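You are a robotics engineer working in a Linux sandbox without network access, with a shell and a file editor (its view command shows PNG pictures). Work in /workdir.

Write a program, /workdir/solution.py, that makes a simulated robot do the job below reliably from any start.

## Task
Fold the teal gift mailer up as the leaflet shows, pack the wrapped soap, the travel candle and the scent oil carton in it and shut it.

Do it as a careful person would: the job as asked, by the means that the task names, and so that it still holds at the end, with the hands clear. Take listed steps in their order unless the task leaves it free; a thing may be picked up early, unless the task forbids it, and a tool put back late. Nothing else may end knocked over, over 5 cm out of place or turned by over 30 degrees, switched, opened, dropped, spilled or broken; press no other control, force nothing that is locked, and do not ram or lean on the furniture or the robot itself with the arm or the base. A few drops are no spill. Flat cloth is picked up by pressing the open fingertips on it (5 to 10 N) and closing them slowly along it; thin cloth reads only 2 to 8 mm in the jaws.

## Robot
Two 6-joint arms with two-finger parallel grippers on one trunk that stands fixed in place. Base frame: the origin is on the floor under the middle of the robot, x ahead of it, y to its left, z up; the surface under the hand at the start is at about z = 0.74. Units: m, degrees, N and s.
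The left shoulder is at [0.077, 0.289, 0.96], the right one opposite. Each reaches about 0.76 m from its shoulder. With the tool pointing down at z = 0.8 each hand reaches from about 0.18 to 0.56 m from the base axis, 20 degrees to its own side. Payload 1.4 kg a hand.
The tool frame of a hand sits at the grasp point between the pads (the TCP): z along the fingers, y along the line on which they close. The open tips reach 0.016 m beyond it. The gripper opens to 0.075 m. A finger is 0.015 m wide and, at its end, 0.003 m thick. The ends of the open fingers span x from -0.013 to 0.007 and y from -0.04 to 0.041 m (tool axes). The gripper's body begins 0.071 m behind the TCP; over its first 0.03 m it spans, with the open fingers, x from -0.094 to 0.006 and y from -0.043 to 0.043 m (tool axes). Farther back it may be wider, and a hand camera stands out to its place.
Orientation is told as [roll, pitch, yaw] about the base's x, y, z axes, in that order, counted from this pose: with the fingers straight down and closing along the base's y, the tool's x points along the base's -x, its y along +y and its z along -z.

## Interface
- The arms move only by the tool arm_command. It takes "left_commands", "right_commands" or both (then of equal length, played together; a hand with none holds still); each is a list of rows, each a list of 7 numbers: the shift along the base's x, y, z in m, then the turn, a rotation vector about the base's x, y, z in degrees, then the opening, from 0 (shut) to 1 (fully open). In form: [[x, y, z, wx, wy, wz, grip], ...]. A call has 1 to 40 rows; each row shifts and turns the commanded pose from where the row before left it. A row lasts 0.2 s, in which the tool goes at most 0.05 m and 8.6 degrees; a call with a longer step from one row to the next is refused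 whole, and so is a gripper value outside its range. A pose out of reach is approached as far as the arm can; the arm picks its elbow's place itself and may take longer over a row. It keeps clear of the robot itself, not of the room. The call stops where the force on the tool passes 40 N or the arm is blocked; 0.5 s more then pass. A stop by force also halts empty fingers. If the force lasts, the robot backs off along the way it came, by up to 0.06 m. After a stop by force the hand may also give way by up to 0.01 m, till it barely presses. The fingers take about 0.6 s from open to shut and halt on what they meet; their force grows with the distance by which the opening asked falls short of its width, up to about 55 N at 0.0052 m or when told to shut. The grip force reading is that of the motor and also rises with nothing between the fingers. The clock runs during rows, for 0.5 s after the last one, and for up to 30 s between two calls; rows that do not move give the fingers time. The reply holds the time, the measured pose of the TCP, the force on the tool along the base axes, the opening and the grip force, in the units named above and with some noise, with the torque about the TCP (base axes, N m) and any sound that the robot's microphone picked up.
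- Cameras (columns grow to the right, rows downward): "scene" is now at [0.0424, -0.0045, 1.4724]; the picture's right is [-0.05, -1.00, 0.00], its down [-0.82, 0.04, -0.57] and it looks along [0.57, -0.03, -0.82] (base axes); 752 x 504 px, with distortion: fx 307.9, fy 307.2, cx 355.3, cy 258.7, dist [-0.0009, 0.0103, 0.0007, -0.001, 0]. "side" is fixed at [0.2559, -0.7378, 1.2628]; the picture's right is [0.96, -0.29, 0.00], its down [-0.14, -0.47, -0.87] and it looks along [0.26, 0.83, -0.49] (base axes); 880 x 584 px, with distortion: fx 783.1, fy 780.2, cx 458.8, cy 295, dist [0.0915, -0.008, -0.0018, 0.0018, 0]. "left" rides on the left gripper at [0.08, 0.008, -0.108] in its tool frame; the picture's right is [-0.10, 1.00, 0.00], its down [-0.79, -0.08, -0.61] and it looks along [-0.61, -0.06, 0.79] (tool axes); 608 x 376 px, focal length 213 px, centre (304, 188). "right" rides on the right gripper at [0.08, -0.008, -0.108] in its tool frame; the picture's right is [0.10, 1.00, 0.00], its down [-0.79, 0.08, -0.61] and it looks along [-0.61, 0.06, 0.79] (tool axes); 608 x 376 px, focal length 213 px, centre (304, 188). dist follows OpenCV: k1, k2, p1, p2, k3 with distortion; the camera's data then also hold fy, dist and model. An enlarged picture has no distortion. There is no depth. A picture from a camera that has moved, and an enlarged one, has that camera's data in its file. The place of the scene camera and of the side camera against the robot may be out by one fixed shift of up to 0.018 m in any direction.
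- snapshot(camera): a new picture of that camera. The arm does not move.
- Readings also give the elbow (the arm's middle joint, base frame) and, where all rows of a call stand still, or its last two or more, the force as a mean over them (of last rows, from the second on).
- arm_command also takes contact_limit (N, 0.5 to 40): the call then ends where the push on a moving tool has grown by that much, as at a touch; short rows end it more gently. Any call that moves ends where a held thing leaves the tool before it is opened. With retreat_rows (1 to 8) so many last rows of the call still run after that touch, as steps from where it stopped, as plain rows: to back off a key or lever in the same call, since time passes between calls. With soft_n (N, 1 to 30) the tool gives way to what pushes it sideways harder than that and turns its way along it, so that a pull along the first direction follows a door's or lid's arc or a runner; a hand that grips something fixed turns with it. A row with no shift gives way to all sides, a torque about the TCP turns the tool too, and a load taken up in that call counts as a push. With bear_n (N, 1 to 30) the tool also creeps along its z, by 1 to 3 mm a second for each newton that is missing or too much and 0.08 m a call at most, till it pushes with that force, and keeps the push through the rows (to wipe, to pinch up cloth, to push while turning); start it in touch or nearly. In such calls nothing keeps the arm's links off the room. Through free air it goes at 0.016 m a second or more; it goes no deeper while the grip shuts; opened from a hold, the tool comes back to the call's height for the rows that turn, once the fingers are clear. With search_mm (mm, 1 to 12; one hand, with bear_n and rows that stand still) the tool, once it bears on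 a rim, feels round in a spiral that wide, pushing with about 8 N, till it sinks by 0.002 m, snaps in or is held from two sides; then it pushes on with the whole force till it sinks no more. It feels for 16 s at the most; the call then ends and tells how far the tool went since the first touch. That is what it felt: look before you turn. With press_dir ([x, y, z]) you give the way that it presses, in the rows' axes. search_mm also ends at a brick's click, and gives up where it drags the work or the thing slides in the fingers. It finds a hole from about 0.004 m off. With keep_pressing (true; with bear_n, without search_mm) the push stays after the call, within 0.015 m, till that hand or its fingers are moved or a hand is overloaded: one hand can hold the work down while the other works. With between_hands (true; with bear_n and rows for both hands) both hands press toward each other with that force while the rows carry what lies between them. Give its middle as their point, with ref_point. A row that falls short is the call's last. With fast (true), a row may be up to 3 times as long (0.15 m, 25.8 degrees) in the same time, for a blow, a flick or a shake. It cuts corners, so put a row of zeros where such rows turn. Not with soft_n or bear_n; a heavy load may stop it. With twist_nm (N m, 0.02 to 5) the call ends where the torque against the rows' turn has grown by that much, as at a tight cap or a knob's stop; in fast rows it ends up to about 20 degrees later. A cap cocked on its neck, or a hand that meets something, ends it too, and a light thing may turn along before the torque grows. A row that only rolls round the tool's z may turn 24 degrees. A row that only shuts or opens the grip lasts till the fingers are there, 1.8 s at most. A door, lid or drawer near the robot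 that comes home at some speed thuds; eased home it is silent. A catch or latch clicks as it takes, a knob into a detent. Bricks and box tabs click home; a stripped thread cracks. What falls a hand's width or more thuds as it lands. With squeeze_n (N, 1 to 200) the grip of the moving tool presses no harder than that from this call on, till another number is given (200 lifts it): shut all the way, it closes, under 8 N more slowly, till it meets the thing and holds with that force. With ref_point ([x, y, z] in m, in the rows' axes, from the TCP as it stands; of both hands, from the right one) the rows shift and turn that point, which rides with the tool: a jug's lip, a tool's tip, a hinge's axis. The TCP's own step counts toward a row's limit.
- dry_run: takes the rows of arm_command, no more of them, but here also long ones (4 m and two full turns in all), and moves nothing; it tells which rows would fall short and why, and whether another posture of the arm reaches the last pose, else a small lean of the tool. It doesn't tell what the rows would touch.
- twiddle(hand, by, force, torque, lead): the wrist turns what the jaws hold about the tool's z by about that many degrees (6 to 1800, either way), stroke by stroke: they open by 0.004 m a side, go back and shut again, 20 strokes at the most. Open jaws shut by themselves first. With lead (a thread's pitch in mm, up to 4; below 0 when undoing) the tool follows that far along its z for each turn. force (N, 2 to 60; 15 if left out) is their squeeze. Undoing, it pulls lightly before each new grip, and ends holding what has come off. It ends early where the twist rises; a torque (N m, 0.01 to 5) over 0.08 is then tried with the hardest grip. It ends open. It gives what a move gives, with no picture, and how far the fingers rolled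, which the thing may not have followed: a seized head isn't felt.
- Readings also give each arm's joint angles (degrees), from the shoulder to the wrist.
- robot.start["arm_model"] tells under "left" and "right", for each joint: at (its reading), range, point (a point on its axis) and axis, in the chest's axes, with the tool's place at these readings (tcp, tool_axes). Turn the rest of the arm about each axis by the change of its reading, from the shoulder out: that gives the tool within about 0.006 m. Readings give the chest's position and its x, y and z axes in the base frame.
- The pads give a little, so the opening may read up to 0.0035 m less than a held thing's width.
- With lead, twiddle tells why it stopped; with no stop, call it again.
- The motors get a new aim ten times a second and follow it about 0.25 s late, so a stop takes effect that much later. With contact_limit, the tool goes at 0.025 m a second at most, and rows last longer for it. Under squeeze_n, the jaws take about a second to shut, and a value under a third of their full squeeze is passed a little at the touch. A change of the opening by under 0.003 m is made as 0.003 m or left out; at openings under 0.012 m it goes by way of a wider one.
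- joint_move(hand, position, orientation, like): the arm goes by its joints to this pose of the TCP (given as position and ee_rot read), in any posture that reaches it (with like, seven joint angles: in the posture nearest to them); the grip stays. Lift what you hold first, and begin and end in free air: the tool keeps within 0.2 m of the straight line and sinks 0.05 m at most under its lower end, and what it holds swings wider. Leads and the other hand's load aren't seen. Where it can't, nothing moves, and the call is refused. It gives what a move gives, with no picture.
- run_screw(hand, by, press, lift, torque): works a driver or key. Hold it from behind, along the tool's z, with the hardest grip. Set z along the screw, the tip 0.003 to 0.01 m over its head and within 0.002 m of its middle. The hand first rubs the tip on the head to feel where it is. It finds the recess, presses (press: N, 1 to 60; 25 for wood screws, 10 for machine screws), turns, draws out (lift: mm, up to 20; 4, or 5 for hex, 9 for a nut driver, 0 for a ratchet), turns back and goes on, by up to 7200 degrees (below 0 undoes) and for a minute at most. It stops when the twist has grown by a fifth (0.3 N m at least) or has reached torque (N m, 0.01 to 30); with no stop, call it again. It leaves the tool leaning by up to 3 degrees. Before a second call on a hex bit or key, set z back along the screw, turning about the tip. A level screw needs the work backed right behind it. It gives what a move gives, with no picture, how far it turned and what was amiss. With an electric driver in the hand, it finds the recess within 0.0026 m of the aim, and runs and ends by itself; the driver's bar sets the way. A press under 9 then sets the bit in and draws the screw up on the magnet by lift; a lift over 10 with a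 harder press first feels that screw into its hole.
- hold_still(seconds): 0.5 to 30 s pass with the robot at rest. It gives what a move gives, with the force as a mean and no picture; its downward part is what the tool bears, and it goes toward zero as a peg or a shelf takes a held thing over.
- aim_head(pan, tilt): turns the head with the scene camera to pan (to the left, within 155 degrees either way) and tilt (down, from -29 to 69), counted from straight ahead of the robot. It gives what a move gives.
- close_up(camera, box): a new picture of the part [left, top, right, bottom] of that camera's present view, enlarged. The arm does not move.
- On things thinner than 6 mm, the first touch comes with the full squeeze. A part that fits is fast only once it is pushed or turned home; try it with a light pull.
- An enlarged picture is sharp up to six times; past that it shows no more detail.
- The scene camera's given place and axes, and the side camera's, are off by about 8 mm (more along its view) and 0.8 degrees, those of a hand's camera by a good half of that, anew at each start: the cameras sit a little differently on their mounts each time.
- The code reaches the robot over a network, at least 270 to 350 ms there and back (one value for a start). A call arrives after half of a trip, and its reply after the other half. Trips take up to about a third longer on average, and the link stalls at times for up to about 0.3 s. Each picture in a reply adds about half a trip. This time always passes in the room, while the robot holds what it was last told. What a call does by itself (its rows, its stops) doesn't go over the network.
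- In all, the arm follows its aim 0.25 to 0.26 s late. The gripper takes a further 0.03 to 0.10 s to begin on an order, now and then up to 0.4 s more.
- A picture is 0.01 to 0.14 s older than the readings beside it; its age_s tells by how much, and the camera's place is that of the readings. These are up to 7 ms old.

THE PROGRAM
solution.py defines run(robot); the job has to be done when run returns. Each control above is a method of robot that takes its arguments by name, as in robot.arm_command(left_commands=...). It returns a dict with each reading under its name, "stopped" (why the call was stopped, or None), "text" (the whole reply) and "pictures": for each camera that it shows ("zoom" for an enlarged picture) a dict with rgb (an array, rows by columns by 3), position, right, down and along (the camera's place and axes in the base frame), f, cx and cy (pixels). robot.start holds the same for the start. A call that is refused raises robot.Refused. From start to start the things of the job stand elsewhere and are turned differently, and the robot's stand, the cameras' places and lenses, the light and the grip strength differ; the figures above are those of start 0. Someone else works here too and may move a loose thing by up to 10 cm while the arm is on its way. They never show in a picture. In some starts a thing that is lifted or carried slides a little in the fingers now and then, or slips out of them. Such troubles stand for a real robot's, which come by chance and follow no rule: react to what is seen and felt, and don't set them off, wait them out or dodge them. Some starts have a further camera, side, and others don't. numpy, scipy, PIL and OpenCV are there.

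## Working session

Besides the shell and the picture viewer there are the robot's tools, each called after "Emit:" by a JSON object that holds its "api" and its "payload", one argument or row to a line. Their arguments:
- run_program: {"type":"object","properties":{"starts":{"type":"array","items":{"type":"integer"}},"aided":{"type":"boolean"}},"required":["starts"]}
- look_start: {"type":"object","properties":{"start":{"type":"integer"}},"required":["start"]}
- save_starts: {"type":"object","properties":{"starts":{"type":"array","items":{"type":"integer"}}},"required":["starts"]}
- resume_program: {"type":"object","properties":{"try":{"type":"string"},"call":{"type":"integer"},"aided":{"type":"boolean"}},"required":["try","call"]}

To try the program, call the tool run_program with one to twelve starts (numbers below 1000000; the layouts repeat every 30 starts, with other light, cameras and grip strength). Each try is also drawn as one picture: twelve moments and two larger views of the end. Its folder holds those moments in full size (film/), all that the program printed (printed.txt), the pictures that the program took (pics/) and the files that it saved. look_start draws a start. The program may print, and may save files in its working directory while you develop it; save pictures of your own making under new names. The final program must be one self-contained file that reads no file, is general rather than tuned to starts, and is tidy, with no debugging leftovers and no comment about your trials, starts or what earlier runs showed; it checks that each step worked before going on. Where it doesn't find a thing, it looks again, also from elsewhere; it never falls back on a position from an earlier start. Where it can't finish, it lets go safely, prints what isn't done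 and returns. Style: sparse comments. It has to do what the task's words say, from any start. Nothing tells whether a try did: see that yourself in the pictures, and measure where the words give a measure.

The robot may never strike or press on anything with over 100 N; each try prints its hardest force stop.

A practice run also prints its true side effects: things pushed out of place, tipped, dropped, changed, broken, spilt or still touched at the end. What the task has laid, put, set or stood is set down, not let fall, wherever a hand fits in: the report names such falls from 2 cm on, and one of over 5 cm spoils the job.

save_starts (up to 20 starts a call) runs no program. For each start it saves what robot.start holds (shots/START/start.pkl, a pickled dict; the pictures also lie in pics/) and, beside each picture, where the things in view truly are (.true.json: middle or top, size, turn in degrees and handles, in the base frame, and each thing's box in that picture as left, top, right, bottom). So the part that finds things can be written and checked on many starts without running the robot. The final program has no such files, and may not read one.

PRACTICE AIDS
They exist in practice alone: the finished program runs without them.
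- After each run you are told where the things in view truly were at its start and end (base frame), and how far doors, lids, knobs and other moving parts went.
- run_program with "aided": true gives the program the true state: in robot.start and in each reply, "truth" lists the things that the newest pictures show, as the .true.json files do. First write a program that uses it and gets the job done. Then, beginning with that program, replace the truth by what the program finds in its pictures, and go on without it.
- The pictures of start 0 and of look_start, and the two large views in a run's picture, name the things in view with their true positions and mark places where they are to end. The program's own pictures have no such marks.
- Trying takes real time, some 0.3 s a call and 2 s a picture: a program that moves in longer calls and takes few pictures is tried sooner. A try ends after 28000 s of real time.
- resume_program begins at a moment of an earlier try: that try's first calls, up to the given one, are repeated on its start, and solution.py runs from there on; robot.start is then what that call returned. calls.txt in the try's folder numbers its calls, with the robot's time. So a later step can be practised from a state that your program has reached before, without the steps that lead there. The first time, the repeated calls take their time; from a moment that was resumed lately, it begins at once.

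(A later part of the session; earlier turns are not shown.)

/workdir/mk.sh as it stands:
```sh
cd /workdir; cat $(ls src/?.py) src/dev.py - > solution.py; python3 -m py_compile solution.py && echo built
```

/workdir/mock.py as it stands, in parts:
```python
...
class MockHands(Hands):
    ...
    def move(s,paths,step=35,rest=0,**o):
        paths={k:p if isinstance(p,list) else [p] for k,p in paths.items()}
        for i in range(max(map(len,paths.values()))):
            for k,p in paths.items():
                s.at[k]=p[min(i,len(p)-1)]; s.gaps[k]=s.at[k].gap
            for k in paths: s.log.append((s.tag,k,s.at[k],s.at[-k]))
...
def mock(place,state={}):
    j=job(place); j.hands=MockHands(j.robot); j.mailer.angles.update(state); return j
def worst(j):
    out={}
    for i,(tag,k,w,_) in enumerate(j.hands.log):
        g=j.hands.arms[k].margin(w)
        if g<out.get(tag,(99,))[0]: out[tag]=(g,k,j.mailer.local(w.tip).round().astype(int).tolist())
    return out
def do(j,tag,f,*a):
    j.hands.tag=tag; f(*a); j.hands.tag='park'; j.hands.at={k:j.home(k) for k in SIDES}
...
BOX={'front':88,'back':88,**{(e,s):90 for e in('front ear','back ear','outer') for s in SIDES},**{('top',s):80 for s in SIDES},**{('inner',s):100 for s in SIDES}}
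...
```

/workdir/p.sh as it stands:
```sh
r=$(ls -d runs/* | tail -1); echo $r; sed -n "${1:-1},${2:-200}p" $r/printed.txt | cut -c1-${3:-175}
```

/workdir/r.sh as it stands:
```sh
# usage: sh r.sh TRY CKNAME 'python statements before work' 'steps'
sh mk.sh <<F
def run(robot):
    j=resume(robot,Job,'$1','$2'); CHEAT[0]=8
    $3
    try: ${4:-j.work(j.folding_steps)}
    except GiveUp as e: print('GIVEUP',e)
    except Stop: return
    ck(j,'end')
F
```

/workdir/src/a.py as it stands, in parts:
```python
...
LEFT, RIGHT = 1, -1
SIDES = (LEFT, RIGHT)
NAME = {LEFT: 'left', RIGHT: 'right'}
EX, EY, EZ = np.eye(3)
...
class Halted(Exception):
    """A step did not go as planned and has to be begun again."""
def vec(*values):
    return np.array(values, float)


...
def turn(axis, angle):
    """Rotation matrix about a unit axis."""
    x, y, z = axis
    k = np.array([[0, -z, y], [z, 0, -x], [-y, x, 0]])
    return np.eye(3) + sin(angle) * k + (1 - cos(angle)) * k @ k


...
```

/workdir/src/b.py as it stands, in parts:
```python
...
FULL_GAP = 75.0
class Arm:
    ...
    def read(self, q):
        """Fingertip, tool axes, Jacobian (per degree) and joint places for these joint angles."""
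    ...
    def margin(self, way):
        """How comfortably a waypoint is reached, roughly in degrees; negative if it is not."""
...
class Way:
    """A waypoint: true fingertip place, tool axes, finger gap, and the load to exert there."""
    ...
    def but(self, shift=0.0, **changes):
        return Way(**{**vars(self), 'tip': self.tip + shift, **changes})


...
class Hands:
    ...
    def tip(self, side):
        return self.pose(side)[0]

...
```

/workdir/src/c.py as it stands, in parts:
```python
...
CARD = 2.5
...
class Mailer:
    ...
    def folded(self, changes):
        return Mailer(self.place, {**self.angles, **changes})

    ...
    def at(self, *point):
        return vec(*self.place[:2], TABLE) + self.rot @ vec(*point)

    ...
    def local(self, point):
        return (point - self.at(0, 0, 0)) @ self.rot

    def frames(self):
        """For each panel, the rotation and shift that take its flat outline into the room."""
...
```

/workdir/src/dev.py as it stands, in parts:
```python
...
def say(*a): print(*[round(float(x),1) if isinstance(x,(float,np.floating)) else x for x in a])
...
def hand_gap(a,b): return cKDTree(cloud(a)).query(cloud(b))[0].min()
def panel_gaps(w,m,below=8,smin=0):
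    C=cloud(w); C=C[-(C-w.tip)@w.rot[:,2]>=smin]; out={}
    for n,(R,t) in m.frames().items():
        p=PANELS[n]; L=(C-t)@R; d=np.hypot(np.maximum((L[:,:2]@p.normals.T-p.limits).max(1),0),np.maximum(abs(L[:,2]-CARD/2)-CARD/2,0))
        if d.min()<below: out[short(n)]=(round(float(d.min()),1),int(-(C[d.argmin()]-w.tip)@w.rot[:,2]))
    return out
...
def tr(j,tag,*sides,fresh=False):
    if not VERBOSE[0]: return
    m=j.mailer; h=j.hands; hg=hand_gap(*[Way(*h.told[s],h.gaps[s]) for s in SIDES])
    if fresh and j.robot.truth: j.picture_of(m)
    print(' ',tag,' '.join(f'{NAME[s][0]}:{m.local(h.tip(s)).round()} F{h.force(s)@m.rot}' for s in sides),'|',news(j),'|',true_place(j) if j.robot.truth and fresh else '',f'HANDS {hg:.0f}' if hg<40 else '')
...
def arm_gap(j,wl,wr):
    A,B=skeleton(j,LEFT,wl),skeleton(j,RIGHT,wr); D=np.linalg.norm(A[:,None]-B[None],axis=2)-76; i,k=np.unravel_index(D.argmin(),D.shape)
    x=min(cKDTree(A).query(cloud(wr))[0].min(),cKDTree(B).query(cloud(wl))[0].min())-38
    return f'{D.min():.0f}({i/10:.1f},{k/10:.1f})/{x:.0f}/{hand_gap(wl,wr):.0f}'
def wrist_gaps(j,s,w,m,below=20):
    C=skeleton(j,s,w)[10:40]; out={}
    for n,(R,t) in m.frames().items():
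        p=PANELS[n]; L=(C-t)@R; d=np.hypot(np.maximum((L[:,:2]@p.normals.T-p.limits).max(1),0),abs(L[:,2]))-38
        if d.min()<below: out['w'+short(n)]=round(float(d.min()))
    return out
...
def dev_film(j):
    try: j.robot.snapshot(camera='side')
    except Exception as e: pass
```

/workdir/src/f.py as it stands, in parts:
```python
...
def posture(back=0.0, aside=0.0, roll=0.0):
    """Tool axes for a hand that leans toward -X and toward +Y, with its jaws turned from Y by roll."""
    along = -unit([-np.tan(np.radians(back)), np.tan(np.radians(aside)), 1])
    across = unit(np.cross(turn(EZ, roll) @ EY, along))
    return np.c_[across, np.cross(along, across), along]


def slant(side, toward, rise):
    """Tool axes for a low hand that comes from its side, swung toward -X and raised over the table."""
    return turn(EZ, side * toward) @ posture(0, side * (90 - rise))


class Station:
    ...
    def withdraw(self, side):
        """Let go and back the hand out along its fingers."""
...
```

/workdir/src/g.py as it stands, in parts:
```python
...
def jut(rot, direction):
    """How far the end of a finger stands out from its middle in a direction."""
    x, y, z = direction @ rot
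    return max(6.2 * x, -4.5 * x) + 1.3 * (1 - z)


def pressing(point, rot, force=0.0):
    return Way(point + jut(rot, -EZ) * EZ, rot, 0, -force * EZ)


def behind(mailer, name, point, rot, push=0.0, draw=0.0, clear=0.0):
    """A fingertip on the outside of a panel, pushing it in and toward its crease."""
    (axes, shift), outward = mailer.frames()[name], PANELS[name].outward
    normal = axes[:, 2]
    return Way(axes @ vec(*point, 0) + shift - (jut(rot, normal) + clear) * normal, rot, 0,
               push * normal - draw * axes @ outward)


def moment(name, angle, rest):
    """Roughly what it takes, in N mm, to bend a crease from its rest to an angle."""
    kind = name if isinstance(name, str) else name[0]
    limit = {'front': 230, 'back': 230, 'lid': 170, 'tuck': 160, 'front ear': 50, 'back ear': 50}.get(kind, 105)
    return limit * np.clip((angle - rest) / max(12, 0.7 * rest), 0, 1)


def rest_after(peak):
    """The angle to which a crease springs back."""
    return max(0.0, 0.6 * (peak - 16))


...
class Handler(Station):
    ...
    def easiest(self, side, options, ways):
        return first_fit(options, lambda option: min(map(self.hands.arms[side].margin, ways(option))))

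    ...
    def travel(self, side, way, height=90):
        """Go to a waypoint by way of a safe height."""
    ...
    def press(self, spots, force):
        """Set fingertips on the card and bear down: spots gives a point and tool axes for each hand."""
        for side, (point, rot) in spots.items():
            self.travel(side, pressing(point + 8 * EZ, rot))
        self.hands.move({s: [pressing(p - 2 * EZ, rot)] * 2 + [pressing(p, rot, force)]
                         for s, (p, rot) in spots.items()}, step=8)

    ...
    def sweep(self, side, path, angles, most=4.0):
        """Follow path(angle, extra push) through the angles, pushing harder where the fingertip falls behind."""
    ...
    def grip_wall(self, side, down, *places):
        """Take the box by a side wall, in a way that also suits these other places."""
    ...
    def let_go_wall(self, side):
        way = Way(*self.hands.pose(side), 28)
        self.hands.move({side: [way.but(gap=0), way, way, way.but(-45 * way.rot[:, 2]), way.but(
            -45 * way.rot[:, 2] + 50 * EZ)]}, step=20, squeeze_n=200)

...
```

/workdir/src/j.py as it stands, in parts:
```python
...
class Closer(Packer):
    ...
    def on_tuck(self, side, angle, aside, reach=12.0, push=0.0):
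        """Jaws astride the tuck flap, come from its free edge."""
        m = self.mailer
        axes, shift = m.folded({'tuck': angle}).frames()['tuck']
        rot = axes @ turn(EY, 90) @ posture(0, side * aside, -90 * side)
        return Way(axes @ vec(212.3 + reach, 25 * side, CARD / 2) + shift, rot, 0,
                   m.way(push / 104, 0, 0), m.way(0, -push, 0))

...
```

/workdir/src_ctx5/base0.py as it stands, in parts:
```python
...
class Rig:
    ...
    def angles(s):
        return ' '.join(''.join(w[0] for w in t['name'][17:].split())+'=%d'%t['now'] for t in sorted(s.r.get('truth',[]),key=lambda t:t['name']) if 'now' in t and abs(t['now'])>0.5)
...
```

```bash
cd /workdir && sh p.sh 1 12 200; ls runs/054_start3/film runs/054_start3/pics | tail -22
```

```text
runs/054_start3
  (4, 60) gap 33 lag [12.1  2.8 12.1] extra [1.8 0.4 1.8] r:[ 23. -24. 171.] F[-0.8 -0.5 -2.4] | front=90 back=91 lid=18 tuck=37 Lfrea=90 Lbaea=90 Lou=90 Lto=82 Lin=97 Lwi=87 Rfrea=90 Rbaea=90 Rou=90 
  (4, 60) gap 33 lag [1.2 1.7 9.1] extra [2.  0.7 3.2] r:[ 33. -23. 174.] F[-0.5 -0.4  0. ] | lid=14 tuck=33 | [400.  37.  -1.] 
  (4, 60) gap 33 lag [-2.9 -0.1  5. ] extra [1.6 0.7 3.9] r:[ 38. -21. 178.] F[-0.7 -0.2  0.9] | lid=11 tuck=32 | [400.  37.  -1.] 
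  (10, 82) gap 40 lag [-21.   -6.3 -12.7] extra [-1.6 -0.3  2. ] r:[ 42. -15. 177.] F[-0.3 -0.1 -0.9] | lid=12 | [400.  37.  -1.] 
  (10, 82) gap 40 lag [ 1.9 -3.7  0.4] extra [-1.3 -0.8  2.1] r:[ 19. -18. 164.] F[-1.4 -1.3 -1.8] | lid=24 | [399.  37.  -2.] 
  (20, 98) gap 44 lag [-13.9  -0.6 -10.8] extra [-3.4 -0.9  0.5] r:[ 21. -21. 154.] F[ 0.2  0.6 -3.7] | lid=30 tuck=31 | [399.  37.  -2.] 
  (20, 98) gap 44 lag [10.9  6.3 13.4] extra [-1.7  0.   2.5] r:[ -4. -28. 130.] F[-0.6 -0.8 -1.4] | lid=48 Rwi=88 | [398.  37.  -2.] 
  (20, 98) gap 44 lag [5.4 2.9 6. ] extra [-0.9  0.5  3.4] r:[  1. -24. 137.] F[ 1.1  0.5 -0.8] | lid=43 | [398.  37.  -2.] 
  (34, 106) gap 44 lag [-7.1 -4.4 -7.3] extra [-2.  -0.2  2.3] r:[  2. -17. 129.] F[ 1.7  1.1 -2.2] | lid=50 | [406.  44.  -2.] 
  (34, 106) gap 44 lag [-3.4 -5.8 -4.1] extra [-2.5 -1.1  1.7] r:[ -2. -16. 125.] F[ 0.1 -1.  -2. ] | lid=53 | [406.  44.  -2.] 
  (34, 106) gap 44 lag [3.5 6.2 8.7] extra [-2.  -0.1  3. ] r:[ -9. -28. 113.] F[-0.  -0.5 -1.4] | lid=60 Lwi=88 | [406.  44.  -2.] 
  (48, 110) gap 48 lag [5.8 4.9 7.6] extra [-1.1  0.6  4. ] r:[-18. -27.  94.] F[ 0.6  0.4 -1.3] | lid=71 | [406.  44.  -2.] 
510_zoom.json
510_zoom.png
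512_zoom.json
512_zoom.png
514_zoom.json
514_zoom.png
516_zoom.json
516_zoom.png
518_zoom.json
518_zoom.png
520_zoom.json
520_zoom.png
522_zoom.json
522_zoom.png
524_zoom.json
524_zoom.png
525_side.json
525_side.png
527_zoom.json
527_zoom.png
528_side.json
528_side.png
```

View /workdir/runs/054_start3/film.png

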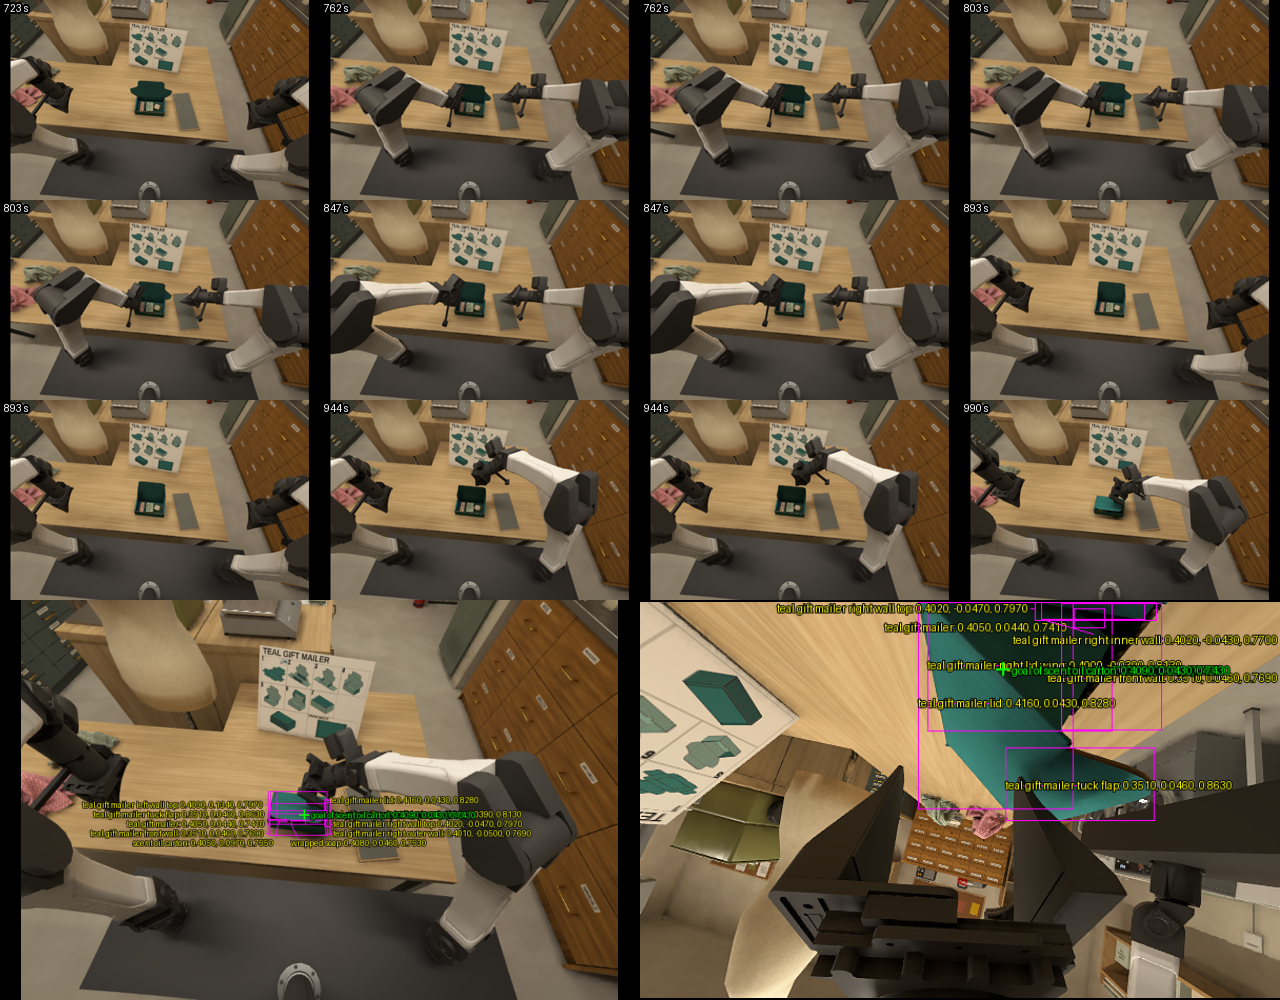

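```bash
cd /workdir
cat > t9.py <<'E'
from mock import *
j=mock((412,56,1),{**BOX,('wing',1):87,('wing',-1):87})
print(j.hands.arms[RIGHT].range.T)
for place in ((412,56,1),(420,120,2),(420,200,4),(450,56,1)):
  j.mailer.place=np.array(place,float); print(place)
  for side in SIDES:
    for lid in (0,-25,-45):
        j.mailer.angles['lid']=lid
        out=[]
        for aside in (0,20,35,50,65,78):
            best=None
            for phi in range(40,140,4):
                w=j.on_tuck(side,phi-lid,aside,12,160)
                if j.hands.arms[side].margin(w)>1.5: best=phi
            out.append(best)
        print('  ',side,lid,out)
E
python3 t9.py
```

```text
[[-148.  -88.    2.  -88.    2. -118.]
 [ 173.  118.  175.   88.  178.  118.]]
(412, 56, 1)
   1 0 [88, 84, 80, 76, 80, 80]
   1 -25 [88, 84, 80, 80, 80, 84]
   1 -45 [88, 84, 80, 80, 84, 88]
   -1 0 [92, 88, 88, 84, 84, 84]
   -1 -25 [96, 92, 88, 88, 88, 96]
   -1 -45 [96, 92, 88, 88, 92, 100]
(420, 120, 2)
   1 0 [84, 80, 76, 76, 80, 84]
   1 -25 [84, 80, 80, 80, 84, 88]
   1 -45 [84, 80, 80, 80, 84, 88]
   -1 0 [100, 96, 92, 92, 92, 100]
   -1 -25 [104, 100, 96, 96, 100, 108]
   -1 -45 [108, 100, 96, 96, 100, 108]
(420, 200, 4)
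   1 0 [80, 76, 76, 80, 84, None]
   1 -25 [84, 80, 80, 80, 84, None]
   1 -45 [80, 80, 80, 80, 84, None]
   -1 0 [104, 104, 104, 104, 108, 104]
   -1 -25 [104, 116, 108, 112, 116, 108]
   -1 -45 [92, 116, 124, 120, 116, 108]
(450, 56, 1)
   1 0 [88, 84, 84, 80, 84, 88]
   1 -25 [92, 88, 84, 84, 88, 92]
   1 -45 [92, 88, 84, 84, 88, 96]
   -1 0 [96, 92, 88, 88, 88, 96]
   -1 -25 [100, 96, 92, 92, 96, 108]
   -1 -45 [100, 96, 92, 92, 100, 112]
```

```bash
cd /workdir && cat > src/j.py <<'E'
# ---------------------------------------------------------------- shutting

# How the hand stands (swing toward the robot, rise over the table) at each angle of a wing.
WING_STROKE = [(0, 32, 32), (35, 52, 34), (65, 60, 36), (160, 60, 40)]
# The angles of lid and tuck flap on their way into the box.
TUCKING = [(4, 80), (12, 98), (26, 108), (42, 112), (54, 112), (63, 111), (72, 108)]


class Closer(Packer):
    def at_wing(self, side, angle, rest, extra=0.0, clear=0.0):
        """A finger behind a wing: at first its side takes the wing's edge, later its tip pushes on."""
        name, (angles, *leans) = ('wing', side), np.array(WING_STROKE).T
        toward, rise = (np.interp(angle, angles, lean) for lean in leans)
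        clear += 13 * np.tan(np.radians(max(0, toward - angle)))
        return behind(self.mailer.folded({name: angle}), name, (155, 115.5 * side),
                      self.mailer.rot @ slant(side, toward, rise), moment(name, angle, rest) / 34 + extra, 0, clear)

    def fold_wing(self, side, peak=163):
        m = self.mailer
        self.grip_wall(-side, 15)
        rest = m.angles['wing', side]
        start, after = self.at_wing(side, rest - 8, rest, clear=10), max(rest, rest_after(peak))
        self.travel(side, start.but(m.way(0, 55 * side, 25)), height=130)
        self.hands.move({side: start}, step=20)
        self.sweep(side, lambda a, extra: self.at_wing(side, a, rest, extra),
                   np.linspace(rest, peak, int((peak - rest) / 28) + 2), most=2)
        tr(self, 'peak', side, -side, fresh=True)  # dev
        ways = [self.at_wing(side, after + k * (peak - after), after, 0, clear)
                for k, clear in ((0.7, 0), (0.4, 2), (0.1, 6), (-0.15, 10))]
        self.hands.move({side: ways + [ways[-1].but(m.way(-20, 70 * side, 30))]}, step=20)
        self.let_go_wall(-side)
        m.angles['wing', side] = after

    def steady_box(self):
        """The left fingertip bears on the top of the left wall, out of the lid's way."""
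        m = self.mailer
        point = m.at(-5, 90, 57)
        self.press({LEFT: (point, self.easiest(LEFT, [m.rot @ posture(back, 32) for back in (15, 25, 5)],
                                               lambda rot: [pressing(point, rot, 15)]))}, 15)

    def on_tuck(self, lid, angle, aside, reach=14.0, gap=0.0, push=0.0):
        """The right jaws astride the tuck flap, come from its free edge."""
        m = self.mailer
        axes, shift = m.folded({'lid': lid, 'tuck': angle}).frames()['tuck']
        rot = axes @ turn(EY, 90) @ posture(0, -aside, 90)
        return Way(axes @ vec(212.3 + reach, -25, CARD / 2) + shift, rot, gap,
                   m.way((push + moment('lid', -lid, 0)) / 104, 0, 0), m.way(0, -push, 0))

    def fold_tuck(self, peak=112):
        """Crease the tuck flap, bending the lid back as far as the wrist needs it."""
        m, hands, lid, rest = self.mailer, self.hands, self.mailer.angles['lid'], self.mailer.angles['tuck']
        back, aside = self.easiest(RIGHT, [(-5, 30), (-15, 30), (-24, 30), (-26, 18)],
                                   lambda o: [self.on_tuck(o[0], peak, o[1], push=160)])
        say('   tuck', back, aside)  # dev
        after = max(rest, rest_after(peak))
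        self.steady_box()
        self.travel(RIGHT, self.on_tuck(lid, rest, aside, 65, 30), height=230)
        hands.move({RIGHT: self.on_tuck(lid, rest, aside, gap=30)}, step=15)
        hands.move({RIGHT: self.on_tuck(lid, rest, aside)}, squeeze_n=30, rest=5)
        tr(self, f'astride {hands.gap(RIGHT):.1f}', RIGHT, LEFT, fresh=True)  # dev
        if not 1 < hands.gap(RIGHT) < 6:
            raise Halted('the tuck flap is not in the jaws')
        for b, a in np.linspace((lid, rest), (back, peak), 6)[1:]:
            hands.move({RIGHT: self.on_tuck(b, a, aside, push=moment('tuck', a, rest))}, step=12)
            tr(self, f'tuck {b:.0f} {a:.0f} {hands.gap(RIGHT):.1f}', RIGHT, fresh=True)  # dev
        hands.move({RIGHT: [self.on_tuck(b, a, aside, push=moment('tuck', a, after))
                            for b, a in np.linspace((back, peak), (0, after), 4)]}, step=12)
        hands.move({RIGHT: [self.on_tuck(0, after, aside, reach, 30) for reach in (14, 14, 14, 75)]},
                   step=15, squeeze_n=200)
        self.withdraw(LEFT)
        m.angles.update(lid=0, tuck=after)

    def over_corner(self, lid, tuck, rest, aside):
        """One fingertip of the right hand on the tuck flap and the other on the lid."""
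        m = self.mailer
        shape, rot = m.folded({'lid': lid, 'tuck': tuck}), m.rot @ posture(8, -aside, 90)
        reach = np.interp(lid, (42, 72), (40, 22))
        front = behind(shape, 'tuck', (212.3 + reach, 0), rot, moment('tuck', tuck, rest) / reach)
        across, (axes, shift) = rot[:, 1] * np.sign(rot[:, 1] @ m.way(1, 0, 0)), shape.frames()['lid']
        gap = min(FULL_GAP, ((front.tip - shift) @ axes[:, 2] + jut(rot, axes[:, 2])) / -(across @ axes[:, 2]))
        lever = (axes @ vec(108.7, 0, 0) + shift - front.tip)
        lacking = moment('lid', lid, 0) + np.cross(lever, front.force) @ m.way(0, -1, 0)
        return front.but(across * gap / 2, gap=gap,
                         force=front.force + np.interp(lid, (20, 45), (0, 1)) * lacking / 45 * axes[:, 2])

    def tuck_in(self):
        m, hands, rest = self.mailer, self.hands, self.mailer.angles['tuck']
        aside = self.easiest(RIGHT, (36, 45, 28), lambda a: [self.over_corner(*step, rest, a) for step in TUCKING[::3]])
        self.steady_box()
        start = self.over_corner(m.angles['lid'], rest, rest, aside).but(force=0 * EZ)
        self.travel(RIGHT, start.but(15 * EZ), height=230)
        extra = np.zeros(3)
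        for step in TUCKING:
            way = self.over_corner(*step, rest, aside)
            for _ in range(2):
                hands.move({RIGHT: way.but(force=way.force + extra)}, step=8)
                lag = way.tip - hands.tip(RIGHT)
                extra = np.clip(extra + 0.08 * lag, -3, 3)
                tr(self, f'{step} gap {way.gap:.0f} {hands.gap(RIGHT):.0f} lag {lag @ m.rot} extra {extra @ m.rot}', RIGHT, fresh=True)  # dev
                if np.linalg.norm(lag) < 6:
                    break
        dev_film(self)  # dev

    def press_lid(self):
        pass


E
cat > t9.py <<'E'
from mock import *
for place in ((400,56,1),(420,120,2),(420,200,4)):
    j=mock(place,BOX); m=j.mailer
    for s in SIDES: do(j,'wing'+NAME[s][0],j.fold_wing,s)
    j.hands.g=2.5
    do(j,'tuck',j.fold_tuck); do(j,'close',j.tuck_in)
    print(place,{k:(round(v[0]),*v[1:]) for k,v in worst(j).items()})
    g={}
    for tag,k,w,o in j.hands.log:
        wl,wr=(w,o) if k==1 else (o,w)
        d=hand_gap(wl,wr)
        if d<g.get(tag,(999,))[0]: g[tag]=(round(d),arm_gap(j,wl,wr))
    print(g)
for step in [(0,56)]+TUCKING:
    w=j.over_corner(*step,56,36); mm=m.folded({'lid':step[0],'tuck':step[1]})
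    print(step,m.local(w.tip),round(w.gap),w.force@m.rot,panel_gaps(w,mm,6,0),panel_gaps(w,mm,6,15))
for a in (0,20,40,60,90,120,160):
    w=j.at_wing(RIGHT,a,0); mm=m.folded({('wing',-1):a,'tuck':0})
    print(a,m.local(w.tip),panel_gaps(w,mm,8,0),wrist_gaps(j,RIGHT,w,mm))
E
python3 t9.py
```

```text
(400, 56, 1) {'wingl': (10, -1, [-12, -90, 39]), 'wingr': (5, 1, [-12, 90, 39]), 'tuck': (-12, -1, [62, -25, 230]), 'close': (9, -1, [-158, -473, 230])}
{'wingl': (50, '108(3.9,3.0)/31/50'), 'wingr': (50, '116(3.9,3.0)/38/50'), 'tuck': (55, '109(4.9,4.9)/77/55'), 'close': (71, '124(4.9,4.9)/88/71')}
(420, 120, 2) {'wingl': (21, -1, [-189, -554, 180]), 'wingr': (11, 1, [-12, 90, 39]), 'tuck': (-15, -1, [62, -25, 230]), 'close': (-3, -1, [46, -1, 230])}
{'wingl': (50, '107(4.9,3.0)/29/50'), 'wingr': (50, '122(3.9,3.0)/42/50'), 'tuck': (76, '136(4.9,4.9)/100/76'), 'close': (71, '116(1.0,3.0)/88/71')}
(420, 200, 4) {'wingl': (21, -1, [-214, -627, 180]), 'wingr': (9, 1, [-12, 90, 39]), 'tuck': (-27, -1, [62, -25, 230]), 'close': (-9, -1, [47, -1, 230])}
{'wingl': (50, '102(1.0,3.0)/26/50'), 'wingr': (50, '130(3.9,3.0)/43/50'), 'tuck': (76, '142(4.9,4.9)/104/76'), 'close': (89, '141(1.0,3.0)/107/89')}
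(0, 56) [ 46.8  -1.1 188.2] 34 [0. 0. 0.] {'tuck': (0.0, 0)} {}
(4, 80) [ 34.1  -1.4 171.9] 41 [-0.3 -0.  -2.4] {'tuck': (0.0, 0)} {}
(12, 98) [ 20.1  -1.5 152.2] 44 [ 1.2  0.  -3.8] {'lid': (1.0, 0), 'tuck': (1.1, 2)} {'lid': (2.1, 15), 'tuck': (3.2, 15)}
(26, 108) [  3.9  -1.5 129. ] 46 [ 2.   0.  -3.3] {'lid': (1.0, 2), 'tuck': (0.5, 0)} {'lid': (4.4, 17)}
(42, 112) [ -6.7  -1.7 104. ] 52 [ 1.1 -0.  -3.9] {'lid': (1.0, 2), 'tuck': (1.3, 2)} {}
(54, 112) [-11.3  -1.8  91.4] 53 [ 2.  -0.  -4.7] {'lid': (0.0, 0), 'tuck': (0.4, 0)} {'tuck': (5.4, 15)}
(63, 111) [-13.3  -1.9  81.9] 56 [ 3.4 -0.  -5.1] {'lid': (0.0, 0), 'tuck': (0.8, 0)} {'tuck': (4.1, 15)}
(72, 108) [-13.4  -2.1  72.2] 63 [ 5.5  0.  -5.1] {'lid': (0.0, 0), 'tuck': (1.2, 0)} {'lid': (3.8, 15), 'tuck': (3.5, 15)}
0 [  74.1 -115.5  101.5] {'Rwi': (0.0, 15)} {}
20 [  59.5 -118.4  102. ] {'Rwi': (0.0, 12)} {}
40 [  45.  -115.3  102.5] {'Rwi': (0.0, 8)} {}
60 [  32.7 -106.2  103. ] {'Rwi': (0.0, 0)} {}
90 [ 23.8 -89.1 103.3] {'Rwi': (0.0, 0)} {}
120 [ 26.  -68.9 103.2] {'Rwi': (0.0, 0)} {}
160 [ 43.9 -50.7 102.6] {'Rwi': (0.1, 0)} {}
```

```bash
cd /workdir && python3 - <<'E'
s=open('src/j.py').read()
s=s.replace('''        back, aside = self.easiest(RIGHT, [(-5, 30), (-15, 30), (-24, 30), (-26, 18)],
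                                   lambda o: [self.on_tuck(o[0], peak, o[1], push=160)])''','''        back, aside = self.easiest(RIGHT, [(b, a) for b in (-5, -15, -25) for a in (30, 42, 54)], lambda o: [
            self.on_tuck(lid, rest, o[1]), self.on_tuck(o[0], peak, o[1], push=160)])''')
s=s.replace('''        self.travel(RIGHT, self.on_tuck(lid, rest, aside, 65, 30), height=230)
        hands.move({RIGHT: self.on_tuck(lid, rest, aside, gap=30)}, step=15)
''','''        around = self.on_tuck(lid, rest, aside, gap=60)
        self.travel(RIGHT, around.but(m.way(0, -85, 5)), height=150)
        hands.move({RIGHT: around}, step=15)
''')
s=s.replace('''        hands.move({RIGHT: [self.on_tuck(0, after, aside, reach, 30) for reach in (14, 14, 14, 75)]},
                   step=15, squeeze_n=200)''','''        around = self.on_tuck(0, after, aside, gap=40)
        hands.move({RIGHT: [around] * 3 + [around.but(m.way(0, -100, 5))]}, step=15, squeeze_n=200)''')
s=s.replace("(36, 45, 28), lambda a","(36, 45, 54), lambda a").replace("start.but(15 * EZ), height=230","start.but(15 * EZ), height=200")
open('src/j.py','w').write(s)
E
sed -i '/^for step in \[(0,56)/,$d' t9.py; sed -i 's/^from mock import \*/from mock import *\noff.say=print/' t9.py; python3 t9.py
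sh r.sh 053_start3 end "j.mailer.angles.update({'back':89,'lid':-1,('wing',1):87,('wing',-1):84}); j.untouched=False" "j.fold_tuck(); j.park(*SIDES); j.look(j.mailer); ck(j,'bent'); j.tuck_in(); ck(j,'in'); j.lift_off(RIGHT,height=60); tr(j,'off',RIGHT,fresh=True); dev_film(j)"
```

```text
   tuck -25 30
(400, 56, 1) {'wingl': (10, -1, [-12, -90, 39]), 'wingr': (5, 1, [-12, 90, 39]), 'tuck': (7, -1, [89, -25, 149]), 'close': (16, -1, [-158, -473, 200])}
{'wingl': (50, '108(3.9,3.0)/31/50'), 'wingr': (50, '116(3.9,3.0)/38/50'), 'tuck': (76, '136(4.9,4.9)/100/76'), 'close': (71, '124(4.9,4.9)/88/71')}
   tuck -25 54
(420, 120, 2) {'wingl': (21, -1, [-189, -554, 180]), 'wingr': (11, 1, [-12, 90, 39]), 'tuck': (12, -1, [89, -25, 149]), 'close': (0, -1, [46, -1, 202])}
{'wingl': (50, '107(4.9,3.0)/29/50'), 'wingr': (50, '122(3.9,3.0)/42/50'), 'tuck': (117, '190(4.9,4.9)/142/117'), 'close': (71, '116(1.0,3.0)/88/71')}
   posture (-5, 54) -2.3067595683149875
   tuck -5 54
(420, 200, 4) {'wingl': (21, -1, [-214, -627, 180]), 'wingr': (9, 1, [-12, 90, 39]), 'tuck': (-2, -1, [60, -25, 173]), 'close': (1, -1, [47, -1, 203])}
{'wingl': (50, '102(1.0,3.0)/26/50'), 'wingr': (50, '130(3.9,3.0)/43/50'), 'tuck': (117, '190(4.9,4.9)/142/117'), 'close': (92, '159(4.9,4.9)/125/92')}
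built
```

Emit:
{"api": "resume_program", "payload": {
  "try": "053_start3",
  "call": 421,
  "aided": true
}}

```text
start 3: the program ran to its end; ended at 1025 s after 54 calls; force stops 0; side effects: gift mailer left roll is still touched; picture: runs/055_start3/film.png
truly, at the start (base frame, m): teal gift mailer middle [0.424, 0.196, 0.741], turned -98.0 degrees; wrapped soap middle [0.323, -0.21, 0.759], turned -77.0 degrees; teal gift mailer inside top [0.428, 0.195, 0.743], turned -98.0 degrees; travel candle middle [0.413, -0.198, 0.761], turned -80.0 degrees; scent oil carton middle [0.495, -0.176, 0.761], turned -85.0 degrees; teal gift mailer right front ear middle [0.33, 0.094, 0.741], turned to -0.0 degrees (shut 90.0, open 0.0); teal gift mailer right outer wall middle [0.408, 0.076, 0.741], turned to -0.0 degrees (shut 90.0, open 0.0); teal gift mailer right wall top middle [0.404, 0.045, 0.741], turned to 0.0 degrees (shut 90.0, open 0.0); teal gift mailer front wall middle [0.344, 0.207, 0.741], turned to 0.0 degrees (shut 90.0, open 0.0); teal gift mailer right inner wall middle [0.4, 0.015, 0.741], turned to 0.0 degrees (shut 90.0, open 0.0); teal gift mailer right back ear middle [0.489, 0.073, 0.741], turned to 0.0 degrees (shut 90.0, open 0.0); teal gift mailer back wall middle [0.505, 0.185, 0.741], turned to -0.0 degrees (shut 90.0, open 0.0); teal gift mailer left front ear middle [0.36, 0.319, 0.741], turned to -0.0 degrees (shut 90.0, open 0.0); teal gift mailer left outer wall middle [0.44, 0.316, 0.741], turned to -0.0 degrees (shut 90.0, open 0.0); teal gift mailer right lid wing middle [0.572, 0.073, 0.741], turned to 0.0 degrees (shut 90.0, open 0.0); teal gift mailer left wall top middle [0.444, 0.346, 0.741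], turned to 0.0 degrees (shut 90.0, open 0.0)
truly, at the end (base frame, m): teal gift mailer middle [0.402, 0.037, 0.741], turned -90.0 degrees; wrapped soap middle [0.404, 0.04, 0.753], turned 2.0 degrees; teal gift mailer inside top [0.406, 0.037, 0.743], turned -90.0 degrees; travel candle middle [0.404, -0.009, 0.755], turned -16.0 degrees; scent oil carton middle [0.399, 0.09, 0.755], turned 179.0 degrees; teal gift mailer tuck flap middle [0.416, 0.037, 0.906], turned to 64.1 degrees (shut 90.0, open 0.0); teal gift mailer left wall top middle [0.403, 0.126, 0.797], turned to 82.1 degrees (shut 90.0, open 0.0); teal gift mailer left outer wall middle [0.403, 0.13, 0.769], turned to 90.4 degrees (shut 90.0, open 0.0); teal gift mailer left inner wall middle [0.403, 0.123, 0.77], turned to 97.1 degrees (shut 90.0, open 0.0); teal gift mailer left lid wing middle [0.429, 0.12, 0.846], turned to 87.1 degrees (shut 90.0, open 0.0); teal gift mailer left front ear middle [0.372, 0.127, 0.768], turned to 90.0 degrees (shut 90.0, open 0.0); teal gift mailer left back ear middle [0.433, 0.127, 0.768], turned to 90.0 degrees (shut 90.0, open 0.0); teal gift mailer lid middle [0.448, 0.037, 0.848], turned to 10.7 degrees (shut 90.0, open 0.0); teal gift mailer right lid wing middle [0.427, -0.048, 0.846], turned to 83.5 degrees (shut 90.0, open 0.0); teal gift mailer front wall middle [0.348, 0.037, 0.769], turned to 89.6 degrees (shut 90.0, open 0.0); teal gift mailer back wall middle [0.456, 0.037, 0.769], turned to 89.2 degrees (shut 90.0, open 0.0)
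truly, parts that move: teal gift mailer right front ear turns from 90 (shut) to 0 (open) degrees: -0 at the start, -0 to 89.5 on the way, 89.5 at the end; teal gift mailer right outer wall turns from 90 (shut) to 0 (open) degrees: -0 at the start, -0 to 89.5 on the way, 89.5 at the end; teal gift mailer right wall top turns from 90 (shut) to 0 (open) degrees: 0 at the start, 0 to 85.9 on the way, 85.7 at the end; teal gift mailer front wall turns from 90 (shut) to 0 (open) degrees: 0 at the start, 0 to 89.6 on the way, 89.6 at the end; teal gift mailer right inner wall turns from 90 (shut) to 0 (open) degrees: 0 at the start, 0 to 93.9 on the way, 93.5 at the end; teal gift mailer right back ear turns from 90 (shut) to 0 (open) degrees: 0 at the start, 0 to 89.5 on the way, 89.5 at the end; teal gift mailer back wall turns from 90 (shut) to 0 (open) degrees: -0 at the start, -0 to 91.4 on the way, 89.2 at the end; teal gift mailer left front ear turns from 90 (shut) to 0 (open) degrees: -0 at the start, -0 to 90 on the way, 90 at the end
8 tuck=64 | [400.  37.  -1.] 
  tuck -15 81 2.4 r:[ 74. -24. 162.] F[ 0.9 -1.1  2.1] | back=86 lid=-11 tuck=79 | [401.  37.  -1.] 
  tuck -20 96 2.4 r:[ 81. -23. 157.] F[ 0.4 -1.3  1.1] | back=85 lid=-14 tuck=94 | [401.  37.  -1.] 
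  tuck -25 112 2.4 r:[ 88. -22. 152.] F[ 1.5 -1.   0.6] | lid=-17 tuck=109 | [402.  37.   0.] 
  look 442 [403.  54.   0.] 0.59/189 front=87 back=97 lid=-13 tuck=60 Lfrea=90 Lbaea=90 Lou=90 Lto=80 Lin=100 Lwi=88 Rfrea=90 Rbaea=90 Rou=90 Rto=80 Rin=100 Rwi=83 | off [ 1. 17.  0.] Rto 80!=86 Rin 100!=94
== bent call 442 t=980
  (4, 80) gap 42 42 lag [-3.8 -2.3  0.4] extra [-0.3 -0.2  0. ] r:[ 13.   1. 163.] F[-0.5 -0.7 -1.2] | back=91 lid=11 tuck=82 | [402.  37.   0.] 
  (12, 98) gap 45 45 lag [-10.9  -1.7  -3.7] extra [-1.2 -0.3 -0.3] r:[ 10.   0. 145.] F[ 0.2 -0.5 -3. ] | lid=15 tuck=103 | [402.  37.   0.] 
  (12, 98) gap 45 45 lag [-5.9 -1.6 -0. ] extra [-1.7 -0.5 -0.3] r:[  5.   0. 142.] F[-0.4 -0.8 -2.6] | lid=17 tuck=102 | [402.  37.   0.] 
  (26, 108) gap 49 50 lag [-15.1  -1.8  -9.5] extra [-2.9 -0.6 -1. ] r:[  2.   0. 126.] F[-0.2  0.3 -4.3] | lid=20 tuck=112 | [402.  37.   0.] 
  (26, 108) gap 49 50 lag [-14.6  -2.5  -8.8] extra [-3.  -0.8 -1.7] r:[  2.   1. 125.] F[-1.6 -0.2 -4.7] |  | [402.  37.   0.] 
  (42, 112) gap 59 58 lag [-25.4  -1.  -13.4] extra [-3.  -0.9 -2.8] r:[  8.  -1. 103.] F[-3.5  0.4 -6.4] | lid=18 tuck=86 | [402.  37.   0.] 
  (42, 112) gap 59 58 lag [-25.4  -1.1 -12.1] extra [-3. -1. -3.] r:[  8.  -1. 102.] F[-4.  -0.2 -6.8] | tuck=87 | [402.  37.   0.] 
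  (54, 112) gap 64 65 lag [-24.1  -0.  -16.3] extra [-3. -1. -3.] r:[ 6. -2. 93.] F[ -1.5   1.7 -10.1] | lid=22 tuck=76 | [402.  37.   0.] 
  (54, 112) gap 64 65 lag [-23.9   0.2 -16.1] extra [-3. -1. -3.] r:[ 6. -2. 93.] F[ -1.4   1.8 -10.2] |  | [402.  37.   0.] 
  (63, 111) gap 74 74 lag [-20.9   1.3 -25.4] extra [-3.  -0.8 -3. ] r:[ 6. -4. 92.] F[  2.    4.4 -14.8] | back=90 lid=23 | [402.  37.   0.] 
  (63, 111) gap 74 74 lag [-20.9   1.3 -25.3] extra [-3.  -0.7 -3. ] r:[ 6. -4. 92.] F[  2.    4.5 -14.8] |  | [402.  37.   0.] 
  (72, 108) gap 75 74 lag [-38.2   0.4 -39.1] extra [-3.  -0.7 -3. ] r:[21. -3. 96.] F[  4.1   6.4 -16.9] | back=87 lid=21 tuck=85 | [402.  37.   0.] 
  (72, 108) gap 75 74 lag [-40.8   0.2 -39.5] extra [-3.  -0.7 -3. ] r:[24. -3. 96.] F[  3.7   6.3 -16.5] | lid=20 tuck=87 | [402.  37.   0.] 
== in call 472 t=1021
  off r:[ 27.  -0. 152.] F[-1.1 -1.2  2.1] | back=89 lid=11 tuck=64 | [402.  37.   0.] 
== end call 475 t=1024
```

```bash
cd /workdir && sh p.sh 1 16 230
```

```text
runs/055_start3
   tuck -25 30
  astride 2.4 r:[ 52. -22. 172.] F[-0.4 -0.5  0.5] l:[-3. 89. 63.] F[  0.2  -0.5 -16.7] | front=90 back=89 lid=-2 tuck=35 Lfrea=90 Lbaea=90 Lou=90 Lto=82 Lin=97 Lwi=87 Rfrea=90 Rbaea=90 Rou=90 Rto=86 Rin=94 Rwi=84 | [400.  37.  -1
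  tuck -6 50 2.4 r:[ 61. -23. 169.] F[ 0.6 -0.8  1.6] | back=88 lid=-6 tuck=50 | [400.  37.  -1.] 
  tuck -11 65 2.4 r:[ 67. -24. 166.] F[ 1.5 -0.9  1.7] | back=87 lid=-8 tuck=64 | [400.  37.  -1.] 
  tuck -15 81 2.4 r:[ 74. -24. 162.] F[ 0.9 -1.1  2.1] | back=86 lid=-11 tuck=79 | [401.  37.  -1.] 
  tuck -20 96 2.4 r:[ 81. -23. 157.] F[ 0.4 -1.3  1.1] | back=85 lid=-14 tuck=94 | [401.  37.  -1.] 
  tuck -25 112 2.4 r:[ 88. -22. 152.] F[ 1.5 -1.   0.6] | lid=-17 tuck=109 | [402.  37.   0.] 
  look 442 [403.  54.   0.] 0.59/189 front=87 back=97 lid=-13 tuck=60 Lfrea=90 Lbaea=90 Lou=90 Lto=80 Lin=100 Lwi=88 Rfrea=90 Rbaea=90 Rou=90 Rto=80 Rin=100 Rwi=83 | off [ 1. 17.  0.] Rto 80!=86 Rin 100!=94
== bent call 442 t=980
  (4, 80) gap 42 42 lag [-3.8 -2.3  0.4] extra [-0.3 -0.2  0. ] r:[ 13.   1. 163.] F[-0.5 -0.7 -1.2] | back=91 lid=11 tuck=82 | [402.  37.   0.] 
  (12, 98) gap 45 45 lag [-10.9  -1.7  -3.7] extra [-1.2 -0.3 -0.3] r:[ 10.   0. 145.] F[ 0.2 -0.5 -3. ] | lid=15 tuck=103 | [402.  37.   0.] 
  (12, 98) gap 45 45 lag [-5.9 -1.6 -0. ] extra [-1.7 -0.5 -0.3] r:[  5.   0. 142.] F[-0.4 -0.8 -2.6] | lid=17 tuck=102 | [402.  37.   0.] 
  (26, 108) gap 49 50 lag [-15.1  -1.8  -9.5] extra [-2.9 -0.6 -1. ] r:[  2.   0. 126.] F[-0.2  0.3 -4.3] | lid=20 tuck=112 | [402.  37.   0.] 
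  (26, 108) gap 49 50 lag [-14.6  -2.5  -8.8] extra [-3.  -0.8 -1.7] r:[  2.   1. 125.] F[-1.6 -0.2 -4.7] |  | [402.  37.   0.] 
  (42, 112) gap 59 58 lag [-25.4  -1.  -13.4] extra [-3.  -0.9 -2.8] r:[  8.  -1. 103.] F[-3.5  0.4 -6.4] | lid=18 tuck=86 | [402.  37.   0.] 
  (42, 112) gap 59 58 lag [-25.4  -1.1 -12.1] extra [-3. -1. -3.] r:[  8.  -1. 102.] F[-4.  -0.2 -6.8] | tuck=87 | [402.  37.   0.] 
```

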